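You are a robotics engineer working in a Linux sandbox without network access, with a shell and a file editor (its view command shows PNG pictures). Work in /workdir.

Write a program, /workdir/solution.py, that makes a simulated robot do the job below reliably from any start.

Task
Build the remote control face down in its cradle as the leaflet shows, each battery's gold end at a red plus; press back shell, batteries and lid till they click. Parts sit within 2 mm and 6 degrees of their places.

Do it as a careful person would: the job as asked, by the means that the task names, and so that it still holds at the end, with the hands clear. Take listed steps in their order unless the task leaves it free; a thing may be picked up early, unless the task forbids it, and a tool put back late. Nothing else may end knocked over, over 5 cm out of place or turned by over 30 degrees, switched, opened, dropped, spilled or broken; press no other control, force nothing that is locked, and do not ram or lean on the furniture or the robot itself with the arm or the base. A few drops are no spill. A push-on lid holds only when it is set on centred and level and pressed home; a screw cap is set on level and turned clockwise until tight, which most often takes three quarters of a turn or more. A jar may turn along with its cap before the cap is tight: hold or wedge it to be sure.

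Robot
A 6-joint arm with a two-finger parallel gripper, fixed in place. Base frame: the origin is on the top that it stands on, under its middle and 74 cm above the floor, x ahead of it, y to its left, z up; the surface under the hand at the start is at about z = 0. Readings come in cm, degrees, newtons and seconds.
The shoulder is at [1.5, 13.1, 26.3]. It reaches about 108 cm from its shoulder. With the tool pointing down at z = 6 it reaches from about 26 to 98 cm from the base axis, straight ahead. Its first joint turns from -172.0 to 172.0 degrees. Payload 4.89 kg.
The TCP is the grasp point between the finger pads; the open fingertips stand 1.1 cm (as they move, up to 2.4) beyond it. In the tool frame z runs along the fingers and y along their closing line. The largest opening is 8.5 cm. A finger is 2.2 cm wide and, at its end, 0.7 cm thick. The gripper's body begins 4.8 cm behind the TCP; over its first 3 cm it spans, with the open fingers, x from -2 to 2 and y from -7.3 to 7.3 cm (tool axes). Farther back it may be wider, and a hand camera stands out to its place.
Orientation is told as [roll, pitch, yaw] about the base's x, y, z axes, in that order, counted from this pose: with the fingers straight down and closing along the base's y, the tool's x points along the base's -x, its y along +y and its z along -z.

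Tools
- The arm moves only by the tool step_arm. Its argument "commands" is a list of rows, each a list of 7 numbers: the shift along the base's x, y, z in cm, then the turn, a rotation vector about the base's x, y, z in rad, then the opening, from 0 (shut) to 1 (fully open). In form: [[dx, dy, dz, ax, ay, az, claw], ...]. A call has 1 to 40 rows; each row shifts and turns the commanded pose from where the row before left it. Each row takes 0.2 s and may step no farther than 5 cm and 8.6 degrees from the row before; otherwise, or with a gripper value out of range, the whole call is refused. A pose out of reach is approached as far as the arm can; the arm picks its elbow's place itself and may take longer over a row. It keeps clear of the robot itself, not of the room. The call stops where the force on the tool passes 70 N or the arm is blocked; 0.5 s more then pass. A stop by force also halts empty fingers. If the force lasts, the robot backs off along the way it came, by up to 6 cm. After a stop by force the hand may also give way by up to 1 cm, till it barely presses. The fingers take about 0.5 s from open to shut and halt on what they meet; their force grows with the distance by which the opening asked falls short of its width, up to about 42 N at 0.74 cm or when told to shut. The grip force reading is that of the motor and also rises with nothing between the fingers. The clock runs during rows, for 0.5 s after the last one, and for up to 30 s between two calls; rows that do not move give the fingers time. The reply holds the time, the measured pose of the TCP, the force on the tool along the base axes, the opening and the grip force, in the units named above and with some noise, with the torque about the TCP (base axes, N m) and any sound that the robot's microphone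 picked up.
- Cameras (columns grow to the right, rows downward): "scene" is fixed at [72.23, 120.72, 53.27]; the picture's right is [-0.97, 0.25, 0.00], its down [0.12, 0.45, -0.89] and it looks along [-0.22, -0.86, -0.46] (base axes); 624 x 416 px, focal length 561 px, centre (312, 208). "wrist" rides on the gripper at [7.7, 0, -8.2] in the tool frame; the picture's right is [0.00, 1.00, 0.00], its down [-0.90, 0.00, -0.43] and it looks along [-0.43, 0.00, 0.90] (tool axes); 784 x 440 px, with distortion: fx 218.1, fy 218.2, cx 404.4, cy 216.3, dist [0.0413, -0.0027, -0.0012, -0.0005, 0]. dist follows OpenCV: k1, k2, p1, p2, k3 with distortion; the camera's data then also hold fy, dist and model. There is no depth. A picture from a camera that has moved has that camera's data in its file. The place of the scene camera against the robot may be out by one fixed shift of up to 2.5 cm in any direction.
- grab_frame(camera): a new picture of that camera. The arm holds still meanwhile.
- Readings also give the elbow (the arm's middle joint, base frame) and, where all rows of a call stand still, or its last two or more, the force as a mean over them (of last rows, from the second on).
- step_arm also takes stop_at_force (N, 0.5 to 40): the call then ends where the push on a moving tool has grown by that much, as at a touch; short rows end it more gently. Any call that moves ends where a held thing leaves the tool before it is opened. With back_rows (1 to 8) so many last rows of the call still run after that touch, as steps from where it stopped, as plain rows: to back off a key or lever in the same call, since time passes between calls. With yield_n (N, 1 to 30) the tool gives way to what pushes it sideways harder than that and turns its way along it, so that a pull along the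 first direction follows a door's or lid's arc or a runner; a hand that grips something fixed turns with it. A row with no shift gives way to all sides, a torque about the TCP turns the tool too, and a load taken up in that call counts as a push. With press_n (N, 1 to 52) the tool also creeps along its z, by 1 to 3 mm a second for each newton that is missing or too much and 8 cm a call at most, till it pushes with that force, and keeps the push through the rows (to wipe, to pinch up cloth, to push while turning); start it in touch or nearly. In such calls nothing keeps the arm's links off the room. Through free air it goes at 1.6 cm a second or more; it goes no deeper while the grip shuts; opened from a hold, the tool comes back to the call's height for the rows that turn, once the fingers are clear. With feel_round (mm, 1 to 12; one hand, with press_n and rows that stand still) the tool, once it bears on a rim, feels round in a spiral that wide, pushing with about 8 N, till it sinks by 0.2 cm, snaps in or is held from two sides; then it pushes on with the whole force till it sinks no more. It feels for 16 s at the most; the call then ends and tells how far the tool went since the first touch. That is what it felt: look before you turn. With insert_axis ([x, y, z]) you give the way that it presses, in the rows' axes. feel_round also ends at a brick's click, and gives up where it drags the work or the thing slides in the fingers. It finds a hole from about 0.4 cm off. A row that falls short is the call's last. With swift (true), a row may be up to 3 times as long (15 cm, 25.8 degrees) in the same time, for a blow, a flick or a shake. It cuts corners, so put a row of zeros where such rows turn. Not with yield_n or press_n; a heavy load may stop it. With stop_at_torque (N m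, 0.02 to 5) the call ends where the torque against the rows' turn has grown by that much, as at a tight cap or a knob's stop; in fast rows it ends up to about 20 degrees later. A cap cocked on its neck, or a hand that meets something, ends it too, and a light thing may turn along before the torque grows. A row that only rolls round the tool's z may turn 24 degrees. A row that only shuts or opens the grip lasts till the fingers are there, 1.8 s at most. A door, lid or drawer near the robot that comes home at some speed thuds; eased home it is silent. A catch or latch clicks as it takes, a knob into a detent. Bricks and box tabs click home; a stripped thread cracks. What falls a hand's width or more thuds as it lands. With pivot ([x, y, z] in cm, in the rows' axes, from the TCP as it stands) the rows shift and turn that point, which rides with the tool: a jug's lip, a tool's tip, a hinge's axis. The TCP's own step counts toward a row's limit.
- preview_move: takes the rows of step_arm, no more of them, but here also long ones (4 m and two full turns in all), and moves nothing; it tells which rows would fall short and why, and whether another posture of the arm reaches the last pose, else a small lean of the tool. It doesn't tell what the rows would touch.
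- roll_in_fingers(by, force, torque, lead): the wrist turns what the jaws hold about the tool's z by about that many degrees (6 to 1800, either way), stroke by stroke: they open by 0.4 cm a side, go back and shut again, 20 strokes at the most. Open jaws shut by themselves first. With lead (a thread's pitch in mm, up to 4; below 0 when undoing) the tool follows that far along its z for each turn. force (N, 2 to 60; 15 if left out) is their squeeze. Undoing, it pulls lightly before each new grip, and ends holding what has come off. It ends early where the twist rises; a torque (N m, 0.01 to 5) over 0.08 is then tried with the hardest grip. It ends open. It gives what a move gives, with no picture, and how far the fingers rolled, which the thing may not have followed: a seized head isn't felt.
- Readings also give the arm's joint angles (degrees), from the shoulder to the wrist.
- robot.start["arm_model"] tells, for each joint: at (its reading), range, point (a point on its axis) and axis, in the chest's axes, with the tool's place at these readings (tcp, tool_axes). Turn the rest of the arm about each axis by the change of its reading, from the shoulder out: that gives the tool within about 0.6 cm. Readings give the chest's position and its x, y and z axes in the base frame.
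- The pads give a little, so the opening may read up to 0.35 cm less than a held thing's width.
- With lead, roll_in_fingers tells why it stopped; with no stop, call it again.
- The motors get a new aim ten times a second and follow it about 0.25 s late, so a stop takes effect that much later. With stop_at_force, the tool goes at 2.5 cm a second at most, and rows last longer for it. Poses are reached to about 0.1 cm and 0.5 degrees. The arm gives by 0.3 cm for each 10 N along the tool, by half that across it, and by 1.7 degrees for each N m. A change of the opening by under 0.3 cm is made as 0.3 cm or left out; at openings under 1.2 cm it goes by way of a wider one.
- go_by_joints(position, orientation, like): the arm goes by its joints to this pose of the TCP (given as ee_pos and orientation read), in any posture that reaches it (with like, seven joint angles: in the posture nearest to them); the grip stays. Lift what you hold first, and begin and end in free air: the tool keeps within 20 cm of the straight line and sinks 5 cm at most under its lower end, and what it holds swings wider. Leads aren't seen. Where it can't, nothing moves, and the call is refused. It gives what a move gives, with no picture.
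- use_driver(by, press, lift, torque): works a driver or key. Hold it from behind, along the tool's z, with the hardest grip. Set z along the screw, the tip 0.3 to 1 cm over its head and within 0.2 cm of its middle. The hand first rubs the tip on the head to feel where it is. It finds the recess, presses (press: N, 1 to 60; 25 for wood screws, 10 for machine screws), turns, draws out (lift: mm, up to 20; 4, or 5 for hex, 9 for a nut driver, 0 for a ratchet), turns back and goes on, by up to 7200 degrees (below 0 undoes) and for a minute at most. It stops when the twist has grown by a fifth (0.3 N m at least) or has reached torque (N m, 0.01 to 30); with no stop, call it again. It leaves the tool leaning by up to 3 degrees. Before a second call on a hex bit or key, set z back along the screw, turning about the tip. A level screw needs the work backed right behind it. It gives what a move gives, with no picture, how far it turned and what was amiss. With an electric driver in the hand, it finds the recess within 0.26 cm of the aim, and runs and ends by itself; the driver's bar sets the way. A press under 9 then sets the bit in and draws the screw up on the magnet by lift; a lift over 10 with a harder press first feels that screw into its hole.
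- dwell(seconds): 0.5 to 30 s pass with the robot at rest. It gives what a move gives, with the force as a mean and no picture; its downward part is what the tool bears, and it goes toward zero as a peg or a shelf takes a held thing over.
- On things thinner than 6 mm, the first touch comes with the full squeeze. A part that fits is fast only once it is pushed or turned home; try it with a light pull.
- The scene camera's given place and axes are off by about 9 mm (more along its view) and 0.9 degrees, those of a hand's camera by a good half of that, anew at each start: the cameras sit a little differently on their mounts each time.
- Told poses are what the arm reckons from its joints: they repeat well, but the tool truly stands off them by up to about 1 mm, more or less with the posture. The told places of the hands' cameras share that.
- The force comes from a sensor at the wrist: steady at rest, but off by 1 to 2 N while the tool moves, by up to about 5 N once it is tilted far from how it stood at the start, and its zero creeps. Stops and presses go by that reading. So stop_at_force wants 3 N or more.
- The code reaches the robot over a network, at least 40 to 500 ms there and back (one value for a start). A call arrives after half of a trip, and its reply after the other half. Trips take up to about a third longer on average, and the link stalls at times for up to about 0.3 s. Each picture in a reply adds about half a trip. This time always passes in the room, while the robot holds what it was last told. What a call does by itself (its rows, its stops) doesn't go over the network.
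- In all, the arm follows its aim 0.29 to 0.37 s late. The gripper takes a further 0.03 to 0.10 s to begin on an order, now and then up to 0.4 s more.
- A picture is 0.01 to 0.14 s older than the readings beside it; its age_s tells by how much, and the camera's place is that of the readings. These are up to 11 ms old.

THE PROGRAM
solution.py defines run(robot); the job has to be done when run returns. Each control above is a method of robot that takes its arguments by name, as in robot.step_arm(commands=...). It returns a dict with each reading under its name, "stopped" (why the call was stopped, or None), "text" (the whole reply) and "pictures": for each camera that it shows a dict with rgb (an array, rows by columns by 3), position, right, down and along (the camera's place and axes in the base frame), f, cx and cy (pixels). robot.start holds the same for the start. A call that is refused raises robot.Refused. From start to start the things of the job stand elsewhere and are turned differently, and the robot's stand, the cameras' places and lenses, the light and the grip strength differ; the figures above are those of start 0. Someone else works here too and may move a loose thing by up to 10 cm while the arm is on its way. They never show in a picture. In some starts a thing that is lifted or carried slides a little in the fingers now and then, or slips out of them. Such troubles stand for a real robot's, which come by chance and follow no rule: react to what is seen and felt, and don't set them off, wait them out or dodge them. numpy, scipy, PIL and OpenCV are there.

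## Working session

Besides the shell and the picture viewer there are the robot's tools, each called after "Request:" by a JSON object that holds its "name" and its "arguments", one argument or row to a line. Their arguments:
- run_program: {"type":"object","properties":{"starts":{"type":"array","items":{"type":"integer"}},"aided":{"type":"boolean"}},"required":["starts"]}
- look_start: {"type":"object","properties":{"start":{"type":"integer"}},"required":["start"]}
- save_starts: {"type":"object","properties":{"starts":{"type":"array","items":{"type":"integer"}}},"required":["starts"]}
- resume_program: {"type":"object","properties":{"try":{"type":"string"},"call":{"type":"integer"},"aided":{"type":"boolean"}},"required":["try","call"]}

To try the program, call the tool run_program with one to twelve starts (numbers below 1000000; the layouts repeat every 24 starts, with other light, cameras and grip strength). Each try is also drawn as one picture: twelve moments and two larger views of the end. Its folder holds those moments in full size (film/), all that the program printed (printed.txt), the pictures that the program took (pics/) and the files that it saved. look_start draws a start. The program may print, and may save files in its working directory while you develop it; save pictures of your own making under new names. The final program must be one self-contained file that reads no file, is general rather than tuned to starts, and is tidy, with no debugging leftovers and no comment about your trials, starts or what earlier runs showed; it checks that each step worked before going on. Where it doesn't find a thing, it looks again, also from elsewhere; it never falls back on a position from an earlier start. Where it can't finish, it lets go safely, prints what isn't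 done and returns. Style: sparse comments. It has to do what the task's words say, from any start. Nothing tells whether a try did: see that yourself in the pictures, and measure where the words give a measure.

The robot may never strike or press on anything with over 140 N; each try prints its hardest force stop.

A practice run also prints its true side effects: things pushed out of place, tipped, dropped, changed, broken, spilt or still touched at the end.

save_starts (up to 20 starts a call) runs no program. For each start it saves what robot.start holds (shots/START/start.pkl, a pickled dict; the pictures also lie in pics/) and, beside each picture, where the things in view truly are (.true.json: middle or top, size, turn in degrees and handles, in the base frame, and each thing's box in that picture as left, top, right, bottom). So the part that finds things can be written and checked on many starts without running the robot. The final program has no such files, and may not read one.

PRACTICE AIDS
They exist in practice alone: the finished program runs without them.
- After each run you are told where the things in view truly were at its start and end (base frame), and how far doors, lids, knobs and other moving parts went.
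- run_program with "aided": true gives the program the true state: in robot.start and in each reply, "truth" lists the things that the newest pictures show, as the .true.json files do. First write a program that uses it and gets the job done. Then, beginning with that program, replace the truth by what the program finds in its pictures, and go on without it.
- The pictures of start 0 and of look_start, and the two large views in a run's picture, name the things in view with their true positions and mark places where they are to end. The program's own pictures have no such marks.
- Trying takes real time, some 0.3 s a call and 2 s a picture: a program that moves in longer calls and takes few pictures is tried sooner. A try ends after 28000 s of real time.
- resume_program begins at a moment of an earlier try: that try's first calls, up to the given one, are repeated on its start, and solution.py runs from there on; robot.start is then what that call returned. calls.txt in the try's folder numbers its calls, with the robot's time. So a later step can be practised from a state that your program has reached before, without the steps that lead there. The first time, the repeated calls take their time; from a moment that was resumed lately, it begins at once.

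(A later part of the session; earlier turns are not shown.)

Request:
{"name": "run_program", "arguments": {
  "starts": [188,197,198,199,200,201,202,203,204,205,206,207],
  "aided": true
}}

```text
start 188: the program ran to its end; ended at 1114 s after 635 calls; force stops 0; side effects: none; picture: runs/093_start188/film.png
truly, at the start (base frame, cm): front shell middle [85.1, 51.4, 1.8], turned 141.0 degrees; display frame middle [72.4, 36.9, 1.7], turned -137.0 degrees; display middle [67.0, 42.0, 1.7], turned -132.0 degrees; key mat middle [25.4, 20.6, 0.4], turned -146.0 degrees; temperature rocker middle [31.8, 28.5, 0.4], turned -42.0 degrees; power key middle [45.7, 42.9, 0.4], turned -43.0 degrees; infrared window middle [49.5, 7.1, 0.6], turned 86.0 degrees; circuit board middle [46.1, 16.6, 2.1], turned -137.0 degrees; back shell middle [81.9, 45.7, 0.8], turned -144.0 degrees; black battery middle [34.0, 27.4, 0.5], turned 134.0 degrees; black battery middle [29.7, 11.5, 1.1], turned 171.0 degrees; battery lid middle [40.9, 7.4, 1.7], turned -135.0 degrees
truly, at the end (base frame, cm): front shell middle [52.3, 26.9, 2.2], turned -135.0 degrees; back shell middle [52.3, 26.9, 3.0], turned -135.0 degrees; battery lid middle [49.1, 30.1, 3.7], turned -135.0 degrees; parts board middle [64.9, 36.9, 0.8], turned -134.0 degrees; parts board middle [40.4, 15.1, 0.8], turned -135.0 degrees; remote control leaflet middle [65.2, 5.0, 13.3], turned -135.0 degrees; clogged filter middle [25.7, 1.8, 0.8], turned -45.0 degrees
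The remote control is built.

start 197: the program ran to its end; ended at 888 s after 555 calls; force stops 0; side effects: none; picture: runs/093_start197/film.png
truly, at the start (base frame, cm): front shell middle [43.3, 48.5, 1.0], turned -142.0 degrees; display frame middle [67.3, 41.9, 1.7], turned -134.0 degrees; display middle [61.7, 46.9, 1.7], turned -129.0 degrees; key mat middle [39.8, 32.0, 0.4], turned 144.0 degrees; temperature rocker middle [83.7, 28.3, 0.4], turned 107.0 degrees; power key middle [68.6, 18.2, 0.4], turned 165.0 degrees; infrared window middle [35.3, 22.3, 0.6], turned -11.0 degrees; circuit board middle [52.9, 10.5, 2.1], turned -125.0 degrees; back shell middle [87.7, 43.7, 0.8], turned -91.0 degrees; black battery middle [38.9, 10.6, 1.3], turned 126.0 degrees; black battery middle [32.7, 31.6, 0.5], turned -130.0 degrees; battery lid middle [49.7, 0.5, 1.7], turned -123.0 degrees; parts board middle [59.8, 41.6, 0.8], turned -131.0 degrees; parts board middle [47.6, 7.8, 0.8], turned -123.0 degrees
truly, at the end (base frame, cm): front shell middle [55.8, 23.4, 2.2], turned -135.0 degrees; back shell middle [55.8, 23.4, 3.0], turned -135.0 degrees; battery lid middle [52.7, 26.6, 3.7], turned -135.0 degrees; parts board middle [59.8, 41.6, 0.8], turned -131.0 degrees; parts board middle [47.6, 7.8, 0.8], turned -123.0 degrees; remote control leaflet middle [74.2, -0.3, 13.3], turned -137.0 degrees; clogged filter middle [29.3, -1.7, 0.8], turned -45.0 degrees
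The remote control is built.

start 198: the program ran to its end; ended at 861 s after 534 calls; force stops 0; side effects: none; picture: runs/093_start198/film.png
truly, at the start (base frame, cm): front shell middle [79.4, 51.9, 2.2], turned -159.0 degrees; display frame middle [75.2, 35.1, 1.7], turned -138.0 degrees; display middle [69.9, 40.4, 1.7], turned -133.0 degrees; key mat middle [23.4, 26.1, 0.4], turned 71.0 degrees; temperature rocker middle [51.6, 38.9, 0.4], turned -84.0 degrees; power key middle [54.2, 54.2, 0.4], turned 20.0 degrees; infrared window middle [39.1, 30.4, 0.6], turned -89.0 degrees; circuit board middle [49.7, 13.0, 2.1], turned -137.0 degrees; back shell middle [84.7, 45.8, 0.8], turned -126.0 degrees; black battery middle [39.2, 8.9, 1.3], turned 141.0 degrees; black battery middle [35.3, 1.0, 0.5], turned -124.0 degrees; battery lid middle [44.5, 3.9, 1.7], turned -135.0 degrees; remote control leaflet middle [64.2, -2.5, 13.3], turned -127.0 degrees; parts board middle [43.9, 11.5, 0.8], turned -135.0 degrees; clogged filter middle [29.3, -1.7, 0.8], turned -45.0 degrees; black thumb nut middle [19.4, -9.5, 5.0], turned -135.0 degrees
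truly, at the end (base frame, cm): front shell middle [55.8, 23.5, 2.2], turned -135.0 degrees; back shell middle [55.8, 23.5, 3.0], turned -135.0 degrees; battery lid middle [52.6, 26.6, 3.7], turned -135.0 degrees; parts board middle [43.9, 11.5, 0.8], turned -135.0 degrees; parts board middle [67.7, 35.3, 0.8], turned -135.0 degrees; remote control leaflet middle [64.2, -2.5, 13.3], turned -127.0 degrees; clogged filter middle [29.3, -1.7, 0.8], turned -45.0 degrees
The remote control is built.

start 199: the program ran to its end; ended at 944 s after 571 calls; force stops 0; side effects: none; picture: runs/093_start199/film.png
truly, at the start (base frame, cm): front shell middle [57.3, 24.2, 2.2], turned 127.0 degrees; display frame middle [71.7, 31.5, 1.7], turned -138.0 degrees; display middle [66.4, 36.8, 1.7], turned -133.0 degrees; key mat middle [30.4, 23.7, 0.4], turned -46.0 degrees; temperature rocker middle [43.6, 36.5, 0.4], turned -42.0 degrees; power key middle [45.3, 44.0, 0.4], turned -99.0 degrees; infrared window middle [46.8, -0.9, 0.6], turned 45.0 degrees; circuit board middle [46.1, 9.5, 2.1], turned -137.0 degrees; back shell middle [84.2, 43.9, 0.8], turned -55.0 degrees; black battery middle [36.3, 12.1, 1.3], turned -61.0 degrees; black battery middle [37.6, -8.9, 0.5], turned -38.0 degrees; battery lid middle [40.9, 0.3, 1.7], turned -135.0 degrees; parts board middle [40.4, 8.0, 0.8], turned -135.0 degrees
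truly, at the end (base frame, cm): front shell middle [52.3, 19.9, 2.2], turned -135.0 degrees; back shell middle [52.3, 19.9, 3.0], turned -135.0 degrees; battery lid middle [49.1, 23.0, 3.7], turned -135.0 degrees; parts board middle [40.4, 8.0, 0.8], turned -135.0 degrees; parts board middle [64.1, 31.7, 0.8], turned -135.0 degrees; remote control leaflet middle [63.7, -3.6, 13.3], turned -140.0 degrees; clogged filter middle [25.7, -5.2, 0.8], turned -45.0 degrees
The remote control is built.

start 200: the program ran to its end; ended at 1059 s after 607 calls; force stops 0; side effects: none; picture: runs/093_start200/film.png
truly, at the start (base frame, cm): front shell middle [81.3, 43.3, 2.2], turned -111.0 degrees; display frame middle [71.3, 38.3, 1.7], turned -133.0 degrees; display middle [65.5, 43.2, 1.7], turned -128.0 degrees; key mat middle [28.8, 25.9, 0.4], turned 121.0 degrees; temperature rocker middle [43.4, 37.5, 0.4], turned 75.0 degrees; power key middle [56.9, 31.8, 1.2], turned 51.0 degrees; infrared window middle [33.9, 1.7, 0.6], turned 86.0 degrees; circuit board middle [44.6, 18.4, 2.1], turned -136.0 degrees; back shell middle [80.1, 48.5, 0.8], turned -150.0 degrees; black battery middle [36.2, 15.5, 1.5], turned -134.0 degrees; black battery middle [17.2, 21.7, 0.5], turned 91.0 degrees; battery lid middle [39.5, 9.2, 1.7], turned -134.0 degrees; remote control leaflet middle [63.9, 0.0, 13.3], turned -128.0 degrees; parts board middle [38.9, 16.8, 0.8], turned -134.0 degrees; clogged filter middle [25.7, 1.8, 0.8], turned -45.0 degrees; filter cassette leaflet middle [30.6, -34.8, 13.3], turned -135.0 degrees
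truly, at the end (base frame, cm): front shell middle [52.3, 26.9, 2.2], turned -135.0 degrees; back shell middle [52.3, 26.9, 3.0], turned -135.0 degrees; battery lid middle [49.2, 30.1, 3.8], turned -133.0 degrees; parts board middle [63.7, 37.9, 0.8], turned -130.0 degrees; parts board middle [38.8, 16.8, 0.8], turned -134.0 degrees; remote control leaflet middle [63.9, 0.0, 13.3], turned -128.0 degrees; clogged filter middle [25.7, 1.8, 0.8], turned -45.0 degrees
The remote control is built.

start 201: the program ran to its end; ended at 1418 s after 685 calls; force stops 0; side effects: none; picture: runs/093_start201/film.png
truly, at the start (base frame, cm): front shell middle [52.2, 42.3, 1.5], turned -116.0 degrees; display frame middle [72.2, 36.6, 1.7], turned -143.0 degrees; display middle [67.4, 42.3, 1.7], turned -138.0 degrees; key mat middle [36.3, 30.9, 0.4], turned -28.0 degrees; temperature rocker middle [64.5, 5.3, 0.4], turned 159.0 degrees; power key middle [52.9, 37.4, 1.2], turned 89.0 degrees; infrared window middle [34.3, 1.9, 0.6], turned 111.0 degrees; circuit board middle [53.2, 9.5, 2.1], turned -137.0 degrees; back shell middle [82.2, 50.7, 0.8], turned 44.0 degrees; black battery middle [57.2, -1.3, 0.5], turned 103.0 degrees; black battery middle [41.6, -5.7, 0.5], turned -115.0 degrees; battery lid middle [48.0, 0.3, 1.7], turned -135.0 degrees; parts board middle [47.4, 8.0, 0.8], turned -135.0 degrees; parts board middle [64.7, 37.5, 0.8], turned -140.0 degrees; clogged filter middle [32.8, -5.2, 0.8], turned -45.0 degrees
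truly, at the end (base frame, cm): front shell middle [59.4, 19.9, 2.2], turned -135.0 degrees; back shell middle [59.4, 19.9, 3.0], turned -135.0 degrees; battery lid middle [56.2, 23.0, 3.7], turned -135.0 degrees; parts board middle [64.7, 37.5, 0.8], turned -140.0 degrees; parts board middle [47.4, 8.0, 0.8], turned -135.0 degrees; remote control leaflet middle [81.7, 1.3, 13.3], turned -138.0 degrees; clogged filter middle [32.8, -5.2, 0.8], turned -45.0 degrees
The remote control is built.

start 202: the program ran to its end; ended at 1273 s after 702 calls; force stops 0; side effects: none; picture: runs/093_start202/film.png
truly, at the start (base frame, cm): front shell middle [71.3, 51.1, 2.2], turned 154.0 degrees; display frame middle [70.7, 31.8, 1.7], turned -147.0 degrees; display middle [66.4, 37.9, 1.7], turned -142.0 degrees; key mat middle [36.1, 15.1, 1.2], turned -17.0 degrees; temperature rocker middle [62.4, 14.1, 0.4], turned -49.0 degrees; power key middle [62.3, 31.7, 1.2], turned -57.0 degrees; infrared window middle [30.6, 22.2, 0.6], turned -174.0 degrees; circuit board middle [46.1, 9.5, 2.1], turned -137.0 degrees; back shell middle [75.4, 48.5, 0.8], turned -115.0 degrees; black battery middle [37.7, 6.7, 1.5], turned -135.0 degrees; black battery middle [54.8, -11.3, 0.5], turned 85.0 degrees; battery lid middle [40.9, 0.4, 1.7], turned -135.0 degrees; remote control leaflet middle [78.4, 7.3, 13.3], turned -133.0 degrees; parts board middle [40.4, 8.0, 0.8], turned -135.0 degrees
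truly, at the end (base frame, cm): front shell middle [52.3, 19.9, 2.2], turned -135.0 degrees; back shell middle [52.3, 19.9, 3.0], turned -135.0 degrees; battery lid middle [49.1, 23.0, 3.7], turned -135.0 degrees; parts board middle [40.4, 8.0, 0.8], turned -135.0 degrees; parts board middle [63.4, 33.3, 0.8], turned -144.0 degrees; remote control leaflet middle [78.4, 7.3, 13.3], turned -133.0 degrees; clogged filter middle [25.7, -5.2, 0.8], turned -45.0 degrees
The remote control is built.

start 203: the program ran to its end; ended at 1054 s after 617 calls; force stops 0; side effects: none; picture: runs/093_start203/film.png
truly, at the start (base frame, cm): front shell middle [75.4, 54.1, 2.2], turned -56.0 degrees; display frame middle [76.4, 32.7, 1.7], turned -135.0 degrees; display middle [70.8, 37.7, 1.7], turned -130.0 degrees; key mat middle [41.9, 17.1, 1.2], turned -136.0 degrees; temperature rocker middle [62.8, 43.6, 0.4], turned 136.0 degrees; power key middle [84.8, 44.7, 0.4], turned 14.0 degrees; infrared window middle [47.8, -5.6, 0.6], turned -3.0 degrees; circuit board middle [48.7, 10.1, 2.1], turned -138.0 degrees; back shell middle [69.3, 55.6, 0.8], turned -101.0 degrees; black battery middle [44.1, 28.0, 0.5], turned -168.0 degrees; black battery middle [22.8, 17.1, 0.5], turned 149.0 degrees; battery lid middle [43.4, 1.0, 1.7], turned -136.0 degrees; remote control leaflet middle [74.0, -0.7, 13.3], turned -128.0 degrees; parts board middle [42.9, 8.6, 0.8], turned -136.0 degrees; parts board middle [68.8, 32.5, 0.8], turned -132.0 degrees; clogged filter middle [29.3, -1.7, 0.8], turned -45.0 degrees
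truly, at the end (base frame, cm): front shell middle [55.8, 23.4, 2.2], turned -135.0 degrees; back shell middle [55.8, 23.4, 3.0], turned -135.0 degrees; battery lid middle [52.6, 26.6, 3.7], turned -135.0 degrees; parts board middle [68.8, 32.5, 0.8], turned -132.0 degrees; parts board middle [42.9, 8.7, 0.8], turned -136.0 degrees; remote control leaflet middle [74.0, -0.7, 13.3], turned -128.0 degrees; clogged filter middle [29.3, -1.7, 0.8], turned -45.0 degrees
The remote control is built.

start 204: the program ran to its end; ended at 1140 s after 644 calls; force stops 0; side effects: none; picture: runs/093_start204/film.png
truly, at the start (base frame, cm): front shell middle [40.4, 28.7, 0.6], turned 97.0 degrees; display frame middle [75.2, 28.0, 1.7], turned -138.0 degrees; display middle [69.9, 33.3, 1.7], turned -133.0 degrees; key mat middle [45.5, 16.5, 1.2], turned -20.0 degrees; temperature rocker middle [88.0, 30.4, 0.4], turned -176.0 degrees; power key middle [52.8, 12.1, 0.4], turned 34.0 degrees; infrared window middle [41.4, 23.7, 0.6], turned 87.0 degrees; circuit board middle [49.7, 6.0, 2.1], turned -137.0 degrees; back shell middle [72.8, 52.1, 0.8], turned 101.0 degrees; black battery middle [34.0, 4.6, 1.3], turned -31.0 degrees; black battery middle [30.9, -1.9, 0.5], turned -171.0 degrees; battery lid middle [44.5, -3.2, 1.7], turned -135.0 degrees
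truly, at the end (base frame, cm): front shell middle [55.8, 16.4, 2.2], turned -135.0 degrees; back shell middle [55.8, 16.4, 3.0], turned -135.0 degrees; battery lid middle [52.7, 19.5, 3.7], turned -134.0 degrees; parts board middle [43.9, 4.4, 0.8], turned -135.0 degrees; parts board middle [67.7, 28.2, 0.8], turned -135.0 degrees; remote control leaflet middle [79.4, 0.1, 13.3], turned -121.0 degrees; clogged filter middle [29.3, -8.8, 0.8], turned -45.0 degrees
The remote control is built.

start 205: the program ran to its end; ended at 1152 s after 683 calls; force stops 0; side effects: none; picture: runs/093_start205/film.png
truly, at the start (base frame, cm): front shell middle [60.0, 25.2, 2.1], turned 39.0 degrees; display frame middle [75.2, 25.5, 1.7], turned -140.0 degrees; display middle [70.1, 30.9, 1.7], turned -135.0 degrees; key mat middle [38.9, 25.4, 0.4], turned 171.0 degrees; temperature rocker middle [79.8, 22.6, 0.7], turned 135.0 degrees; power key middle [61.8, 41.3, 0.4], turned 31.0 degrees; infrared window middle [42.4, 0.0, 1.4], turned -79.0 degrees; circuit board middle [55.3, 2.8, 2.1], turned -135.0 degrees; back shell middle [75.9, 46.0, 0.8], turned 10.0 degrees; black battery middle [34.1, 15.8, 0.5], turned 141.0 degrees; black battery middle [44.7, -15.3, 0.5], turned -75.0 degrees; battery lid middle [50.4, -6.5, 1.7], turned -133.0 degrees; parts board middle [49.6, 1.1, 0.8], turned -133.0 degrees; parts board middle [67.7, 25.9, 0.8], turned -137.0 degrees; remote control leaflet middle [73.1, -7.5, 13.3], turned -134.0 degrees; clogged filter middle [29.3, -8.8, 0.8], turned -45.0 degrees
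truly, at the end (base frame, cm): front shell middle [55.8, 16.3, 2.2], turned -135.0 degrees; back shell middle [55.8, 16.3, 3.0], turned -135.0 degrees; battery lid middle [52.7, 19.5, 3.7], turned -135.0 degrees; parts board middle [67.7, 25.9, 0.8], turned -137.0 degrees; parts board middle [49.6, 1.3, 0.8], turned -134.0 degrees; remote control leaflet middle [73.1, -7.5, 13.3], turned -134.0 degrees; clogged filter middle [29.3, -8.8, 0.8], turned -45.0 degrees
The remote control is built.

start 206: the program ran to its end; ended at 1143 s after 695 calls; force stops 0; side effects: none; picture: runs/093_start206/film.png
truly, at the start (base frame, cm): front shell middle [61.3, 25.6, 2.1], turned -29.0 degrees; display frame middle [78.8, 31.5, 1.7], turned -138.0 degrees; display middle [73.5, 36.8, 1.7], turned -133.0 degrees; key mat middle [36.4, 17.9, 0.9], turned -159.0 degrees; temperature rocker middle [48.7, 31.7, 0.4], turned 33.0 degrees; power key middle [64.4, 53.6, 0.4], turned 83.0 degrees; infrared window middle [28.8, 16.9, 0.6], turned -3.0 degrees; circuit board middle [50.5, 10.8, 2.1], turned -141.0 degrees; back shell middle [85.3, 44.0, 0.8], turned -135.0 degrees; black battery middle [46.3, 9.8, 1.3], turned -178.0 degrees; black battery middle [46.4, -10.1, 0.5], turned 49.0 degrees; battery lid middle [44.7, 2.1, 1.7], turned -139.0 degrees; parts board middle [44.7, 9.7, 0.8], turned -139.0 degrees; clogged filter middle [32.8, -5.2, 0.8], turned -45.0 degrees; black thumb nut middle [22.9, -13.0, 5.0], turned -135.0 degrees; remote control leaflet middle [79.7, 0.1, 13.3], turned -145.0 degrees
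truly, at the end (base frame, cm): front shell middle [59.4, 19.9, 2.2], turned -135.0 degrees; back shell middle [59.4, 19.9, 3.0], turned -135.0 degrees; battery lid middle [56.2, 23.0, 3.7], turned -135.0 degrees; parts board middle [71.2, 31.7, 0.8], turned -135.0 degrees; parts board middle [44.7, 9.7, 0.8], turned -139.0 degrees; remote control leaflet middle [79.7, 0.1, 13.3], turned -145.0 degrees; clogged filter middle [32.8, -5.2, 0.8], turned -45.0 degrees
The remote control is built.

start 207: the program ran to its end; ended at 3639 s after 1205 calls; force stops 0; side effects: none; picture: runs/093_start207/film.png
truly, at the start (base frame, cm): front shell middle [74.0, 46.8, 1.4], turned -103.0 degrees; display frame middle [82.6, 34.7, 1.7], turned -137.0 degrees; display middle [77.2, 39.9, 1.7], turned -132.0 degrees; key mat middle [43.1, 35.6, 0.4], turned -32.0 degrees; temperature rocker middle [68.1, 30.3, 1.2], turned 145.0 degrees; power key middle [52.5, 33.7, 0.4], turned -9.0 degrees; infrared window middle [44.0, -0.5, 0.6], turned -84.0 degrees; circuit board middle [57.2, 11.2, 2.1], turned -141.0 degrees; back shell middle [77.0, 60.8, 0.8], turned 3.0 degrees; black battery middle [46.2, 9.8, 1.3], turned -145.0 degrees; black battery middle [32.6, 10.1, 0.5], turned 0.0 degrees; battery lid middle [51.4, 2.4, 1.7], turned -139.0 degrees; parts board middle [51.4, 10.1, 0.8], turned -139.0 degrees; clogged filter middle [36.3, -1.7, 0.8], turned -45.0 degrees; remote control leaflet middle [85.3, 3.8, 13.3], turned -127.0 degrees; black thumb nut middle [26.4, -9.5, 5.0], turned -135.0 degrees
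truly, at the end (base frame, cm): front shell middle [62.8, 23.4, 2.2], turned -135.0 degrees; display frame middle [82.6, 34.7, 1.7], turned -137.0 degrees; display middle [77.2, 39.9, 1.7], turned -132.0 degrees; key mat middle [43.1, 35.6, 0.4], turned -32.0 degrees; temperature rocker middle [68.1, 30.3, 1.2], turned 145.0 degrees; power key middle [52.5, 33.7, 0.4], turned -9.0 degrees; infrared window middle [44.0, -0.5, 0.6], turned -84.0 degrees; circuit board middle [57.2, 11.2, 2.1], turned -141.0 degrees; back shell middle [77.0, 60.8, 0.8], turned 3.0 degrees; black battery middle [46.2, 9.8, 1.3], turned -145.0 degrees; black battery middle [32.6, 10.1, 0.5], turned 0.0 degrees; battery lid middle [51.4, 2.4, 1.7], turned -139.0 degrees; parts board middle [51.4, 10.1, 0.8], turned -139.0 degrees; parts board middle [75.0, 34.7, 0.8], turned -134.0 degrees; remote control leaflet middle [85.3, 3.8, 13.3], turned -127.0 degrees; clogged filter middle [36.3, -1.7, 0.8], turned -45.0 degrees
Stopped: the front shell does not go in. Not built in: circuit board, battery lid, front shell, back shell, display, display frame, key mat, rocker, power key, infrared window, first battery, second battery.
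```

```bash
cd /workdir; cat dev/L dev/S; cut -c1-220 runs/093_start207/printed.txt | head -70; W=300 dev/S 2>&1 | grep -v 207 | head -40; dev/A | cut -c1-250
```

```text
#!/bin/bash
# L [pattern] : compact log of the last (matching) run
cat $(ls -d /workdir/runs/*$1* | tail -1)/log.txt | tr '\n' '~' | sed 's/~  snap/ #/g' | tr '~' '\n'
#!/usr/bin/env python3
"""S [run number] : anomalies of each start of a batch"""
import sys,glob,re,os
runs=sorted(glob.glob('/workdir/runs/*')); n=sys.argv[1] if len(sys.argv)>1 else os.path.basename(runs[-1])[:3]
for r in sorted(glob.glob(f'/workdir/runs/{n}_*'),key=lambda r:int(r.split('start')[-1])):
    S=int(r.split('start')[-1]); out=[]; step=''; last=None; said=None
    try: L=open(r+'/log.txt').read().split('\n')
    except OSError: print(S,'no log'); continue
    for l in L:
        if l.startswith('== check'): step=l.split()[2]
        note=None
        if l.startswith('!'): note=l[1:100].replace('TROUBLE the ','T:').replace(step.replace('_',' '),'')
        elif l.startswith('shift'): note='shift'+(' NONE' if 'inf' in l else '')
        elif l.startswith('stock') and step: note='resurvey'
        elif l.startswith('heard') and 'snap' not in l: note=l
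        elif l=='END': note='END'
        if note:
            if said!=step: out.append('['+step+']'); said=step
            out.append(note+';')
    print(f'{S}(L{S%24})',' '.join(out)[:int(os.environ.get('W',700))])
Stopped: the front shell does not go in. Not built in: circuit board, battery lid, front shell, back shell, display, display frame, key mat, rocker, power key, infrared window, first battery, second battery.
188(L20) [key_mat] shift; [infrared_window] near .69 (49.50 7.05 .43 y82.5 t0.0); near .23 (42.46 5.45 1.80 y-127.5 t90.0); [back_shell] coax (-.02 .11 .00 y-.0 t0.0) -.21; [second_battery] shift; [battery_lid] END;
197(L5) [battery_lid] END;
198(L6) [back_shell] stuck .21; [battery_lid] END;
199(L7) [front_shell] stuck .20; [infrared_window] shift; [battery_lid] END;
200(L8) [infrared_window] shift; [first_battery] shift; [battery_lid] END;
201(L9) [key_mat] T: has slipped out; shift; [infrared_window] shift; [circuit_board] review display True; review rocker True; review power key True; review key mat True; review infrared window True; [battery_lid] END;
202(L10) [front_shell] T: has slipped out; shift; T: is not held; shift; T: has slipped out; [key_mat] T: has slipped out; shift; [second_battery] travel 1.88; [battery_lid] END;
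203(L11) [rocker] shift; T: has slipped out; [first_battery] shift; [battery_lid] END;
204(L12) [rocker] travel 1.55; [power_key] shift; [key_mat] shift; [first_battery] shift; [battery_lid] END;
205(L13) [rocker] shift; [infrared_window] SLID .04 [.00 -8.56 .03] [.01 .00 -.42]; T: has turned in the fingers; [first_battery] T: has slipped out; shift; [battery_lid] END;
206(L14) [display_frame] T: has slipped out; shift; [power_key] T: has moved; near .80 (57.08 51.47 1.00 y0.0 t180.0); [key_mat] shift; [infrared_window] shift; [battery_lid] END;
188 10 []
205 11 ['window -.1 0 z2.4 y-180 t2']
207 11 ['frame -22.0 1.0 z1.7 y-2 t0', 'display -21.8 -6.5 z1.7 y3 t0', 'rocker -6.9 -2.1 z1.2 y-80 t0', 'key -1.8 -16.5 z0.4 y126 t0', 'mat 5.3 -22.6 z0.4 y103 t0', 'window 30.2 -4.1 z0.6 y51 t0', 'board 12.6 2.9 z2.1 y-6 t0', 'shell -36.5 -16.4 z0.
```

View /workdir/runs/093_start207/film.png

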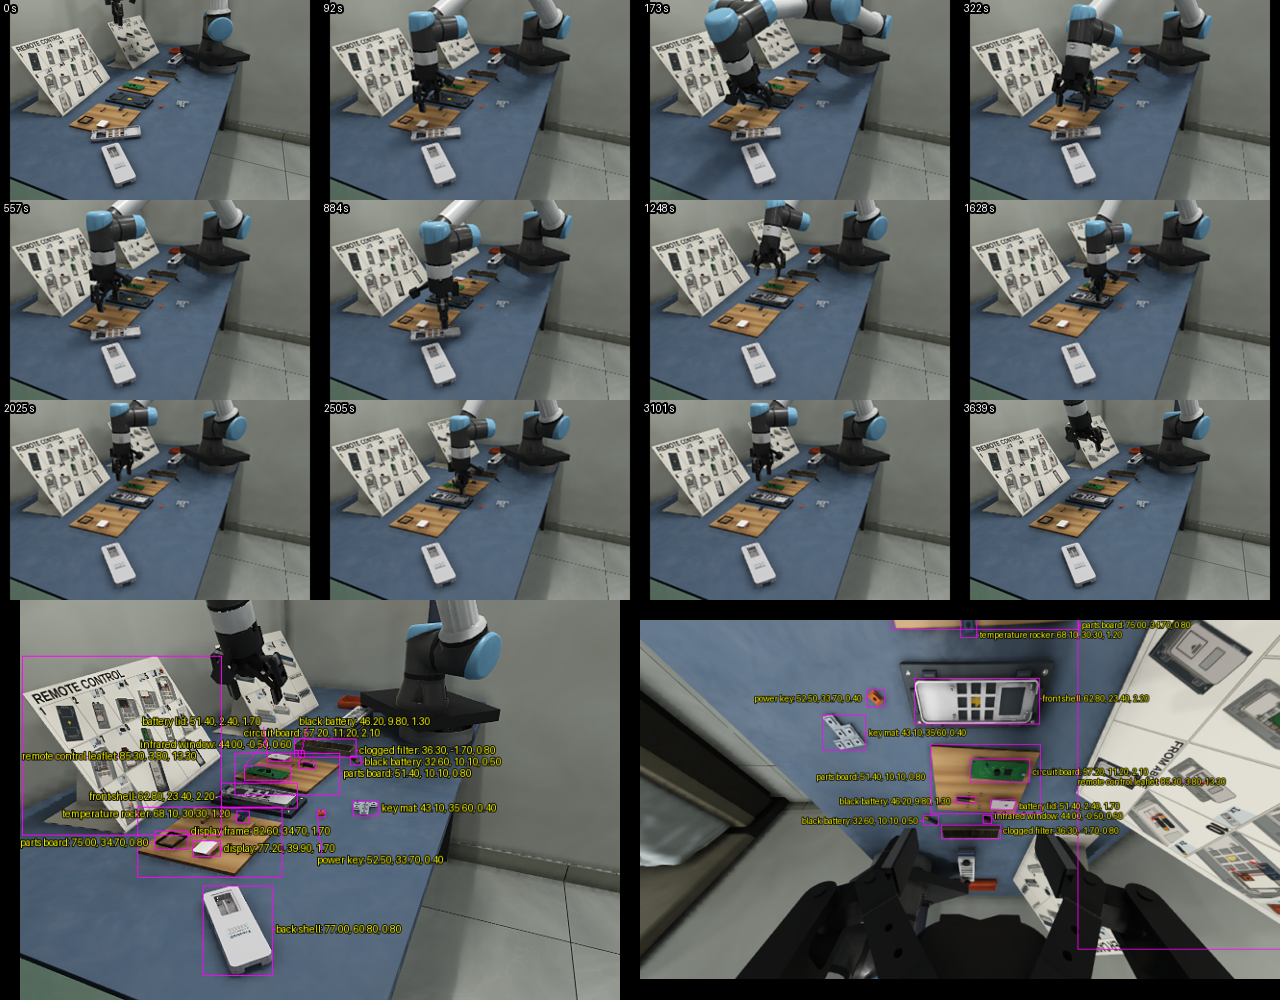

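```bash
cd /workdir && dev/L 093_start207 | cut -c1-200 | head -120
```

```text
stock [[filter .62] [circuit b .94] [battery l 1.01] [front she .92] [back shel .84] [display .92] [display f .46] [key mat .47] [rocker .48] [power key .69] [infrared  .60] [first bat .53] [second ba
== checkpoint front_shell call 27
inspect front shell .93 (74.15 46.75 .61 y-103.0 t0.6) # 1
take front shell .87 (74.15 46.76 .61 y-103.0 t0.0) .01 .03
at grip [.03 -.02 -.02] None
gripped 5.25 5.46 .20 [.10 -.40 4.40]
!TROUBLE the front shell is not held
inspect front shell .93 (74.15 46.75 .59 y-103.0 t0.3) # 2
inspect front shell .89 (74.13 46.76 .63 y-102.9 t0.4) # 3
take front shell .87 (74.15 46.76 .62 y-103.0 t0.0) .02 .12
at grip [-.01 .00 -.03] None
gripped 5.25 5.46 .90 [1.30 -.10 2.50]
!TROUBLE the front shell is not held
inspect front shell .91 (74.19 46.77 .61 y-103.0 t0.3) # 4
inspect front shell .88 (74.16 46.79 .64 y-102.9 t0.3) # 5
take front shell .84 (74.17 46.79 .64 y-103.0 t0.0) .01 .11
at grip [.02 -.10 -.01] None
gripped 5.25 5.46 .50 [.80 .50 2.50]
!TROUBLE the front shell is not held
inspect front shell .92 (74.18 46.73 .62 y-102.8 t0.9) # 6
inspect front shell .89 (74.16 46.75 .65 y-102.7 t0.4) # 7
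take front shell .85 (74.12 46.77 .65 y-102.9 t0.0) .05 .12
at grip [-.04 -.02 -.02] None
gripped 5.25 5.46 .30 [.80 .20 2.70]
!TROUBLE the front shell is not held
inspect front shell .92 (74.20 46.72 .60 y-102.8 t0.4) # 8
inspect front shell .89 (74.19 46.73 .63 y-102.7 t0.4) # 9
take front shell .80 (74.19 46.70 .63 y-102.8 t0.0) .03 .07
at grip [-.01 -.06 .00] None
gripped 5.25 5.46 .40 [1.00 .30 2.60]
!TROUBLE the front shell is not held
inspect front shell .92 (74.23 46.73 .61 y-102.7 t0.9) # 10
inspect front shell .89 (74.21 46.74 .64 y-102.7 t0.5) # 11
take front shell .86 (74.17 46.76 .64 y-102.7 t0.0) .04 .05
at grip [.02 .03 .02] None
gripped 5.25 5.46 .50 [.10 -.50 2.80]
!TROUBLE the front shell is not held
inspect front shell .91 (74.25 46.68 .62 y-102.8 t0.6) # 12
inspect front shell .88 (74.23 46.69 .65 y-102.7 t0.4) # 13
take front shell .84 (74.18 46.72 .64 y-102.8 t0.0) .05 .06
at grip [-.01 .00 .03] None
gripped 5.25 5.46 .10 [.30 .00 1.60]
!TROUBLE the front shell is not held
inspect front shell .90 (74.26 46.69 .63 y-102.8 t0.3) # 14
inspect front shell .89 (74.24 46.70 .65 y-102.7 t0.4) # 15
take front shell .78 (74.26 46.68 .65 y-102.7 t0.0) .03 .00
at grip [-.02 -.08 -.03] None
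gripped 5.25 5.46 .20 [1.50 .30 1.60]
!TROUBLE the front shell is not held
inspect front shell .91 (74.28 46.66 .62 y-102.4 t0.4) # 16
inspect front shell .88 (74.26 46.68 .65 y-102.3 t0.5) # 17
take front shell .85 (74.23 46.69 .65 y-102.4 t0.0) .04 .09
at grip [.04 -.01 -.02] None
gripped 5.25 5.46 .60 [.70 .40 1.70]
!TROUBLE the front shell is not held
inspect front shell .91 (74.30 46.66 .63 y-102.3 t0.4) # 18
inspect front shell .88 (74.27 46.68 .64 y-102.3 t0.4) # 19
take front shell .81 (74.22 46.69 .64 y-102.3 t0.0) .06 .08
at grip [.02 -.03 -.03] None
gripped 5.25 5.46 .30 [.70 -.20 .60]
!TROUBLE the front shell is not held
inspect front shell .91 (74.32 46.68 .62 y-102.2 t0.5) # 20
inspect front shell .89 (74.30 46.70 .65 y-102.1 t0.4) # 21
take front shell .85 (74.31 46.70 .64 y-102.2 t0.0) .01 .07
at grip [.02 -.03 -.01] None
gripped 5.25 5.46 .20 [1.60 .40 2.50]
!TROUBLE the front shell is not held
inspect front shell .91 (74.33 46.71 .63 y-102.2 t0.5) # 22
inspect front shell .89 (74.30 46.72 .65 y-102.2 t0.6) # 23
take front shell .82 (74.30 46.72 .65 y-102.2 t0.0) .01 .01
at grip [.00 -.04 .03] None
gripped 5.48 5.46 15.40 [.40 .10 -.30]
hold .68 [-.56 .00 -.07] [.06 .00 .04] 5.48 15.70 # 24
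put (-.03 -.01 .18 y-.1 t0.2) [.70 -.10 -1.00]
sighted .84 (.02 -.02 .00 y0.1 t0.0) # 25
touch -.45
touch -.54
touch -.54
inspect front shell .90 (62.93 23.44 1.40 y-135.0 t0.2) # 26
inspect front shell .87 (62.92 23.45 1.44 y-135.0 t0.3) # 27
touch -.52
!coax (.02 -.02 .00 y0.0 t0.0) -.21
sighted .84 (.04 .05 .00 y-.1 t0.0) # 28
touch -.52
touch -.49
touch -.49
inspect front shell .91 (62.97 23.36 1.44 y-135.1 t0.5) # 29
inspect front shell .87 (62.96 23.38 1.47 y-135.0 t0.3) # 30
touch -.46
!coax (.05 .06 .00 y0.0 t0.0) -.25
sighted .82 (.06 -.02 .00 y-.1 t0.0) # 31
touch -.48
touch -.38
touch -.55
inspect front shell .90 (62.92 23.40 1.41 y-135.1 t0.6) # 32
inspect front shell .87 (62.91 23.42 1.45 y-135.1 t0.4) # 33
touch -.48
!coax (.06 .00 .00 y-.1 t0.0) -.19
sighted .84 (.07 -.02 .00 y-.0 t0.0) # 34
touch -.43
touch -.47
touch -.55
inspect front shell .89 (62.90 23.41 1.42 y-135.1 t0.6) # 35
inspect front shell .87 (62.89 23.43 1.44 y-135.1 t0.3) # 36
inspect front shell .88 (62.92 23.41 1.41 y-135.1 t0.6) # 37
inspect front shell .86 (62.91 23.44 1.45 y-135.0 t0.3) # 38
take front shell .89 (62.88 23.41 1.44 y-135.1 t0.0) .03 .09
at grip [-.04 .02 .01] None
gripped 5.25 5.46 .50 [.50 -.20 2.80]
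!TROUBLE the front shell is not held
inspect front shell .90 (62.91 23.41 1.42 y-135.1 t0.5) # 39
inspect front shell .87 (62.90 23.42 1.45 y-135.1 t0.2) # 40
sighted .91 (.06 -.04 .00 y-.1 t0.0) # 41
touch -.53
touch -.50
touch -.53
inspect front shell .89 (62.92 23.40 1.40 y-135.1 t0.7) # 42
inspect front shell .86 (62.91 23.42 1.44 y-135.1 t0.2) # 43
touch -.49
!coax (.05 -.01 .00 y-.0 t0.0) -.19
```

```bash
cd /workdir && python3 - <<'EOF'
import glob,re,numpy as np
out=[]
for r in sorted(glob.glob('runs/0[6-9]*')):
    try: L=open(r+'/log.txt').read().split('\n')
    except: continue
    if not any('checkpoint front_shell' in l for l in L): continue
    t=[float(l.split()[1]) for l in L if l.startswith('touch')][:3]
    g=[l for l in L if l.startswith('gauge')]
    gr=[l for l in L if l.startswith('gripped')][:1]
    if len(t)==3: out.append((np.mean(t),r[5:],int(r.split('start')[-1])%24,t,g[0][:70] if g else '',gr))
out.sort()
for o in out[:14]+out[-6:]: print(round(o[0],2),*o[1:])
print(np.percentile([o[0] for o in out],[5,25,50,75,95]))
EOF
cat src/k_hands.py | sed -n 1,140p
```

```text
-0.51 093_start207 15 [-0.45, -0.54, -0.54]  ['gripped 5.25 5.46 .20 [.10 -.40 4.40]']
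-0.41 092_start189 21 [-0.55, -0.32, -0.35] gauge 10 -.38 [.00 .36 .74 1.09 .76 -1.39] (.33 -.01 1.22 y1.5 t0.1) ['gripped 5.51 5.46 18.10 [-.10 .00 .30]']
-0.36 092_start197 5 [-0.37, -0.35, -0.37] gauge 10 -.08 [.02 .03 .03 .13 -.16 .32] (-.01 .00 1.52 y-4.8 t0.0) ['gripped 5.52 5.46 15.80 [-.70 .10 .40]']
-0.26 087_start182 14 [-0.26, -0.25, -0.28] gauge 10 -.29 [.05 .04 .21 .30 -.32 .49] (-.30 .05 1.31 y-.5 t0.1) ['gripped 5.51 5.46 17.40 [-.10 .10 .30]']
-0.15 069_start134 14 [-0.16, -0.15, -0.13] gauge 10 -.18 [-.01 .03 .17 .07 .08 -.12] (-.23 -.04 1.42 y0.2 t0.0) ['gripped 5.54 5.46 17.00 [-.20 -.40 .10]']
-0.14 087_start183 15 [-0.15, -0.13, -0.13] gauge 10 -.19 [.01 -.12 .05 -.21 -.13 .47] (.00 .02 1.41 y-.4 t0.0) ['gripped 5.52 5.46 18.20 [-.60 -.30 2.30]']
-0.1 087_start180 12 [-0.1, -0.11, -0.1] gauge 10 -.14 [-.09 -.25 -.07 -.62 .51 -.69] (-.03 .01 1.46 y0.7 t0.0) ['gripped 5.52 5.46 18.50 [.30 -.30 -.20]']
-0.04 069_start129 9 [-0.05, -0.04, -0.04] gauge 10 -.07 [.00 .02 -.66 -.50 -.12 .37] (-.16 -.30 1.53 y-.5 t0.1) ['gripped 5.48 5.46 17.30 [-.20 -.30 -.40]']
-0.04 073_start144 0 [-0.04, -0.03, -0.04] gauge 10 -.04 [-.01 -.02 -.06 -.09 .04 -.19] (-.01 -.01 1.56 y0.3 t0.0 ['gripped 5.47 5.46 19.30 [.20 -.30 .50]']
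-0.03 069_start143 23 [-0.03, -0.02, -0.05] gauge 10 -.06 [-.01 -.08 -.03 -.25 -.03 .01] (-.03 .02 1.54 y0.0 t0.0) ['gripped 5.47 5.46 18.80 [.30 -.20 .20]']
-0.03 073_start146 2 [-0.02, -0.02, -0.04] gauge 10 -.05 [-.04 -.05 -.05 -.20 .06 .09] (.01 .00 1.55 y0.2 t0.0) ['gripped 5.48 5.46 16.90 [.20 -.50 .70]']
-0.03 079_start161 17 [-0.04, -0.03, -0.01] gauge 10 -.04 [-.06 -.08 -.04 -.29 .25 -.29] (-.02 .04 1.56 y0.4 t0.0) ['gripped 5.47 5.46 19.00 [.00 -.20 .50]']
-0.03 092_start186 18 [-0.03, -0.02, -0.03] gauge 10 -.05 [.00 -.06 -.04 -.21 .01 -.03] (.00 -.01 1.55 y0.0 t0.0) ['gripped 5.47 5.46 16.80 [1.10 .40 1.30]']
-0.02 079_start158 14 [-0.03, -0.02, -0.02] gauge 10 -.04 [.00 -.04 -.06 -.13 -.04 -.01] (-.01 .01 1.56 y-.0 t0.0) ['gripped 5.48 5.46 17.00 [.10 .10 1.80]']
0.05 079_start164 20 [0.05, 0.05, 0.05] gauge 10 .02 [-.02 .00 -.10 -.15 -.04 .18] (.03 .02 1.62 y-.2 t0.0) ['gripped 5.47 5.46 17.30 [-.10 .50 .90]']
0.05 060_start114 18 [0.05, 0.07, 0.04] gauge 10 .01 [-.02 .02 -.09 -.03 .08 -.07] (-.03 -.03 1.61 y0.1 t0.0) ['gripped 5.47 5.46 16.30 [-.10 -.60 .60]']
0.05 073_start148 4 [0.06, 0.05, 0.05] gauge 10 .01 [.00 -.03 -.11 -.21 .06 -.21] (-.02 .01 1.61 y0.2 t0.0) ['gripped 5.52 5.46 20.50 [.30 .50 .80]']
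0.06 087_start177 9 [0.04, 0.06, 0.07] gauge 10 .04 [.04 .04 -.12 -.01 -.14 .11] (-.02 .01 1.64 y0.1 t0.0) ['gripped 5.47 5.46 16.60 [.70 -.30 -.10]']
0.08 073_start145 1 [0.09, 0.08, 0.08] gauge 10 .06 [.02 .01 -.14 -.17 -.14 .21] (.01 .01 1.66 y-.2 t0.0) ['gripped 5.49 5.46 16.90 [-.20 -.10 .40]']
0.24 073_start149 5 [0.15, 0.13, 0.44] gauge 10 -.05 [.03 -.07 -.04 -.19 -.07 .16] (.03 -.03 1.55 y-3.4 t0.1) ['gripped 5.48 5.46 19.50 [-.10 -.50 -.20]']
[-0.14566667 -0.00666667  0.01666667  0.03        0.053     ]
from k_plan import *  # dev


# ---------------------------------------------------------------- taking and moving parts

class Hands(Planner):
    def follow(self, poses, rest=1, **options):
        arrived = super().follow(poses, rest, **options)
        if self.held and 'left the tool' in str(self.reply['stopped']):
            stop = np.argmin([sum(gap(T, self.tool) * np.array([1, 0.1])) for T in poses])
            self.lose(poses[max(stop - 2, 0)])
        return arrived

    def fallen(self, part, P, doubt):
        """Notes that a part has come down from a pose, and is to be looked for within doubt of there."""
        middle = apply(P, part.shape.middle)
        ground = Relief(self.scene(part), middle, 2).under(middle, 1.0)
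        part.pose, part.doubt = raised(P, ground + 0.3 - middle[2]), doubt

    def lose(self, T):
        part, self.held, self.load = self.held, None, np.zeros((0, 4))
        log('lost', T @ self.hold)  # dev
        self.fallen(part, T @ self.hold, 5.0)
        raise Trouble(f'the {part.name} has slipped out')

    def carry(self, goal):
        """Takes the load to a pose, low over what lies on the way."""
        path = [self.aim] + self.line(self.aim, goal, 2.0)
        relief = self.landscape(path[len(path) // 2][:3, 3], len(path) + 20)
        lacks = np.array([0.9 - self.lowest(T, relief) for T in path])
        steps = np.abs(np.subtract.outer(*[np.arange(len(path))] * 2))
        rises = np.maximum(lacks - np.maximum(steps - 2, 0), 0).max(1)
        stops = [raised(T, rise) for T, rise in zip(path, rises)] + [goal]
        if not (self.passable(stops, self.aim, goal) and self.move(*stops, pace=2.5)):
            log('!travel', min(map(self.room, stops)))  # dev
            self.travel(goal)

    def rise_to(self, height):
        self.move(raised(self.aim, max(height - self.lowest(self.aim), 0.5)), pace=1.5)

    def settle(self, goal, within=0.025, tries=12):
        """Goes to a pose as exactly as it can: each axis sticks by up to 0.1, anew after each excursion."""
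        self.move(goal, pace=1.0, rest=2)
        for k in range(tries):
            if self.reply['stopped']:
                raise Trouble('the arm has met something')
            off = goal[:3, 3] - self.tool[:3, 3]
            wrong = np.abs(off) > np.array([1, 1, 2]) * within * (1 + k / tries)
            if not wrong.any():
                break
            target = pose(np.where(wrong, goal[:3, 3], self.aim[:3, 3]), goal[:3, :3])
            away = wrong * (np.abs(off) < 0.07) * np.r_[np.sign(off[:2]), 1] * (0.13 + 0.025 * (k % 4))
            self.follow([pose(away) @ target] * 2 * int(away.any()) + [target])

    def creep(self, goal, force, pace=0.15):
        """Goes on by the way that is left to a pose, till the force grows; tells whether it got there."""
        way = goal[:3, 3] - self.tool[:3, 3]
        n = int(np.linalg.norm(way) / pace) + 1
        return self.follow([pose(way * k / n) @ self.aim for k in range(1, n + 1)], stop_at_force=force)

    def level_with(self, goal):
        for k in range(5):
            off = goal[2, 3] - self.tool[2, 3]
            if abs(off) < 0.035:
                break
            target = raised(self.aim, off)
            self.follow([raised(target, 0.14 + 0.03 * k)] * 2 + [target])

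    def come_down(self, T, opening=0.0):
        """Lowers the tool to a pose till it meets something; gives how much higher than the pose that is."""
        self.opening = opening
        self.travel(raised(T, 3))
        self.move(raised(T, 0.9), pace=1.5, rest=2)
        self.creep(raised(T, -0.5), 3, 0.12)
        log('touch', self.tool[2, 3] - T[2, 3])  # dev
        return self.tool[2, 3] - T[2, 3]

    def back_off(self):
        self.move(raised(self.aim, 3.5), pace=1.5)
        self.aim = self.tool

    def look_over(self, over, offsets):
        """Views with the tool turned as it is to work, so that the arm's own errors drop out."""
        relief = self.landscape(over[:3, 3])
        stops = [raised(over @ pose((x, y, 0)), 0.8 * bool(x or y)) for x, y in offsets]
        least = np.clip(self.room(over) - 0.05, 0.5, 1.2)
        stops = [T for T in stops if min(map(self.room, self.line(over, T, 1.0))) > least] or [over]
        rise = max(0, *(0.7 - self.lowest(T, relief) for T in self.through(stops[0], *stops, pace=1.0)))
        self.travel(raised(stops[0], rise))
        views = [self.look()]
        for T in stops[1:]:
            self.move(raised(T, rise))
            views.append(self.look())
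        return views

    def reach_for(self, part, grip, wide):
        """Brings the open fingers round the part, after a last look at it."""
        over, level = backed(part.pose @ grip.pose, 3.2), is_level(part.pose)
        self.opening = wide
        part.misses.append(part.pose @ grip.pose)
        views = self.look_over(over, ((0, 4), (0, -4), (-3, 0), (0, 0)))
        P = refine(part.shape, part.pose, views + part.views * (grip.rough or not level or len(views) < 3),
                   self.near(part), zooms_for(part), LEVEL if level else (1, 1, 1, 1, 1, 1))
        score = likeness(part.shape, P, views[-2:], self.scene(part))
        log('take', part.name, score, P, *gap(P, part.pose))  # dev
        if score < 0.4 * part.score or gap(P, part.pose)[0] > 0.4:
            raise Trouble(f'the {part.name} has moved')
        part.pose = upright(part.shape, P)
        goal = part.pose @ grip.pose
        if self.room(goal) < 0.2:
            raise Trouble(f'there is no room to grip the {part.name} this way')
        self.settle(backed(goal, 1.0), 0.05, 3)
        if grip.ground is not None and (level or grip.rough):
            tips = tip_height(goal, grip.width) - grip.ground
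            touched = not self.creep(backed(goal, (tip_height(goal, wide) - tips + 0.3) / goal[2, 2]), 3, 0.12)
            rise = tip_height(self.tool, self.width) - tips
            log('ground', rise)  # dev
            if touched and abs(rise) < 0.25:
                part.pose, goal = raised(part.pose, rise), raised(goal, rise)
        else:
            self.creep(goal, 6, 0.25)
        if self.tool[2, 3] > goal[2, 3] + 0.25:
            raise Trouble(f'the fingers do not get round the {part.name}')
        self.level_with(goal)
        log('at grip', (inv(goal) @ self.tool)[:3, 3], self.reply['stopped'])  # dev
        if DEBUG: snap(self.look(), [(part.shape, part.pose)])  # dev

    def take(self, part, grip, wide):
        """Grips the part and lifts it."""
        self.reach_for(part, grip, wide)
        for opening in np.arange(grip.width - 0.27, 0, -0.35)[:4 if grip.rough else 1]:
            self.grip(opening)
            log('gripped', self.width, grip.width, self.reply['grip_force'], self.reply['ft_force'])  # dev
            if self.reply['grip_force'] > 2.5:
                break
        if self.reply['grip_force'] < 2.5 or self.width < 0.15 or not grip.rough and abs(self.width - grip.width) > 0.17:
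            self.grip(wide)
            self.move(backed(self.aim, 1.5), pace=1.0)
            raise Trouble(f'the {part.name} is not held')
        self.held, self.hold, self.origin = part, inv(self.tool) @ part.pose, self.tool
```

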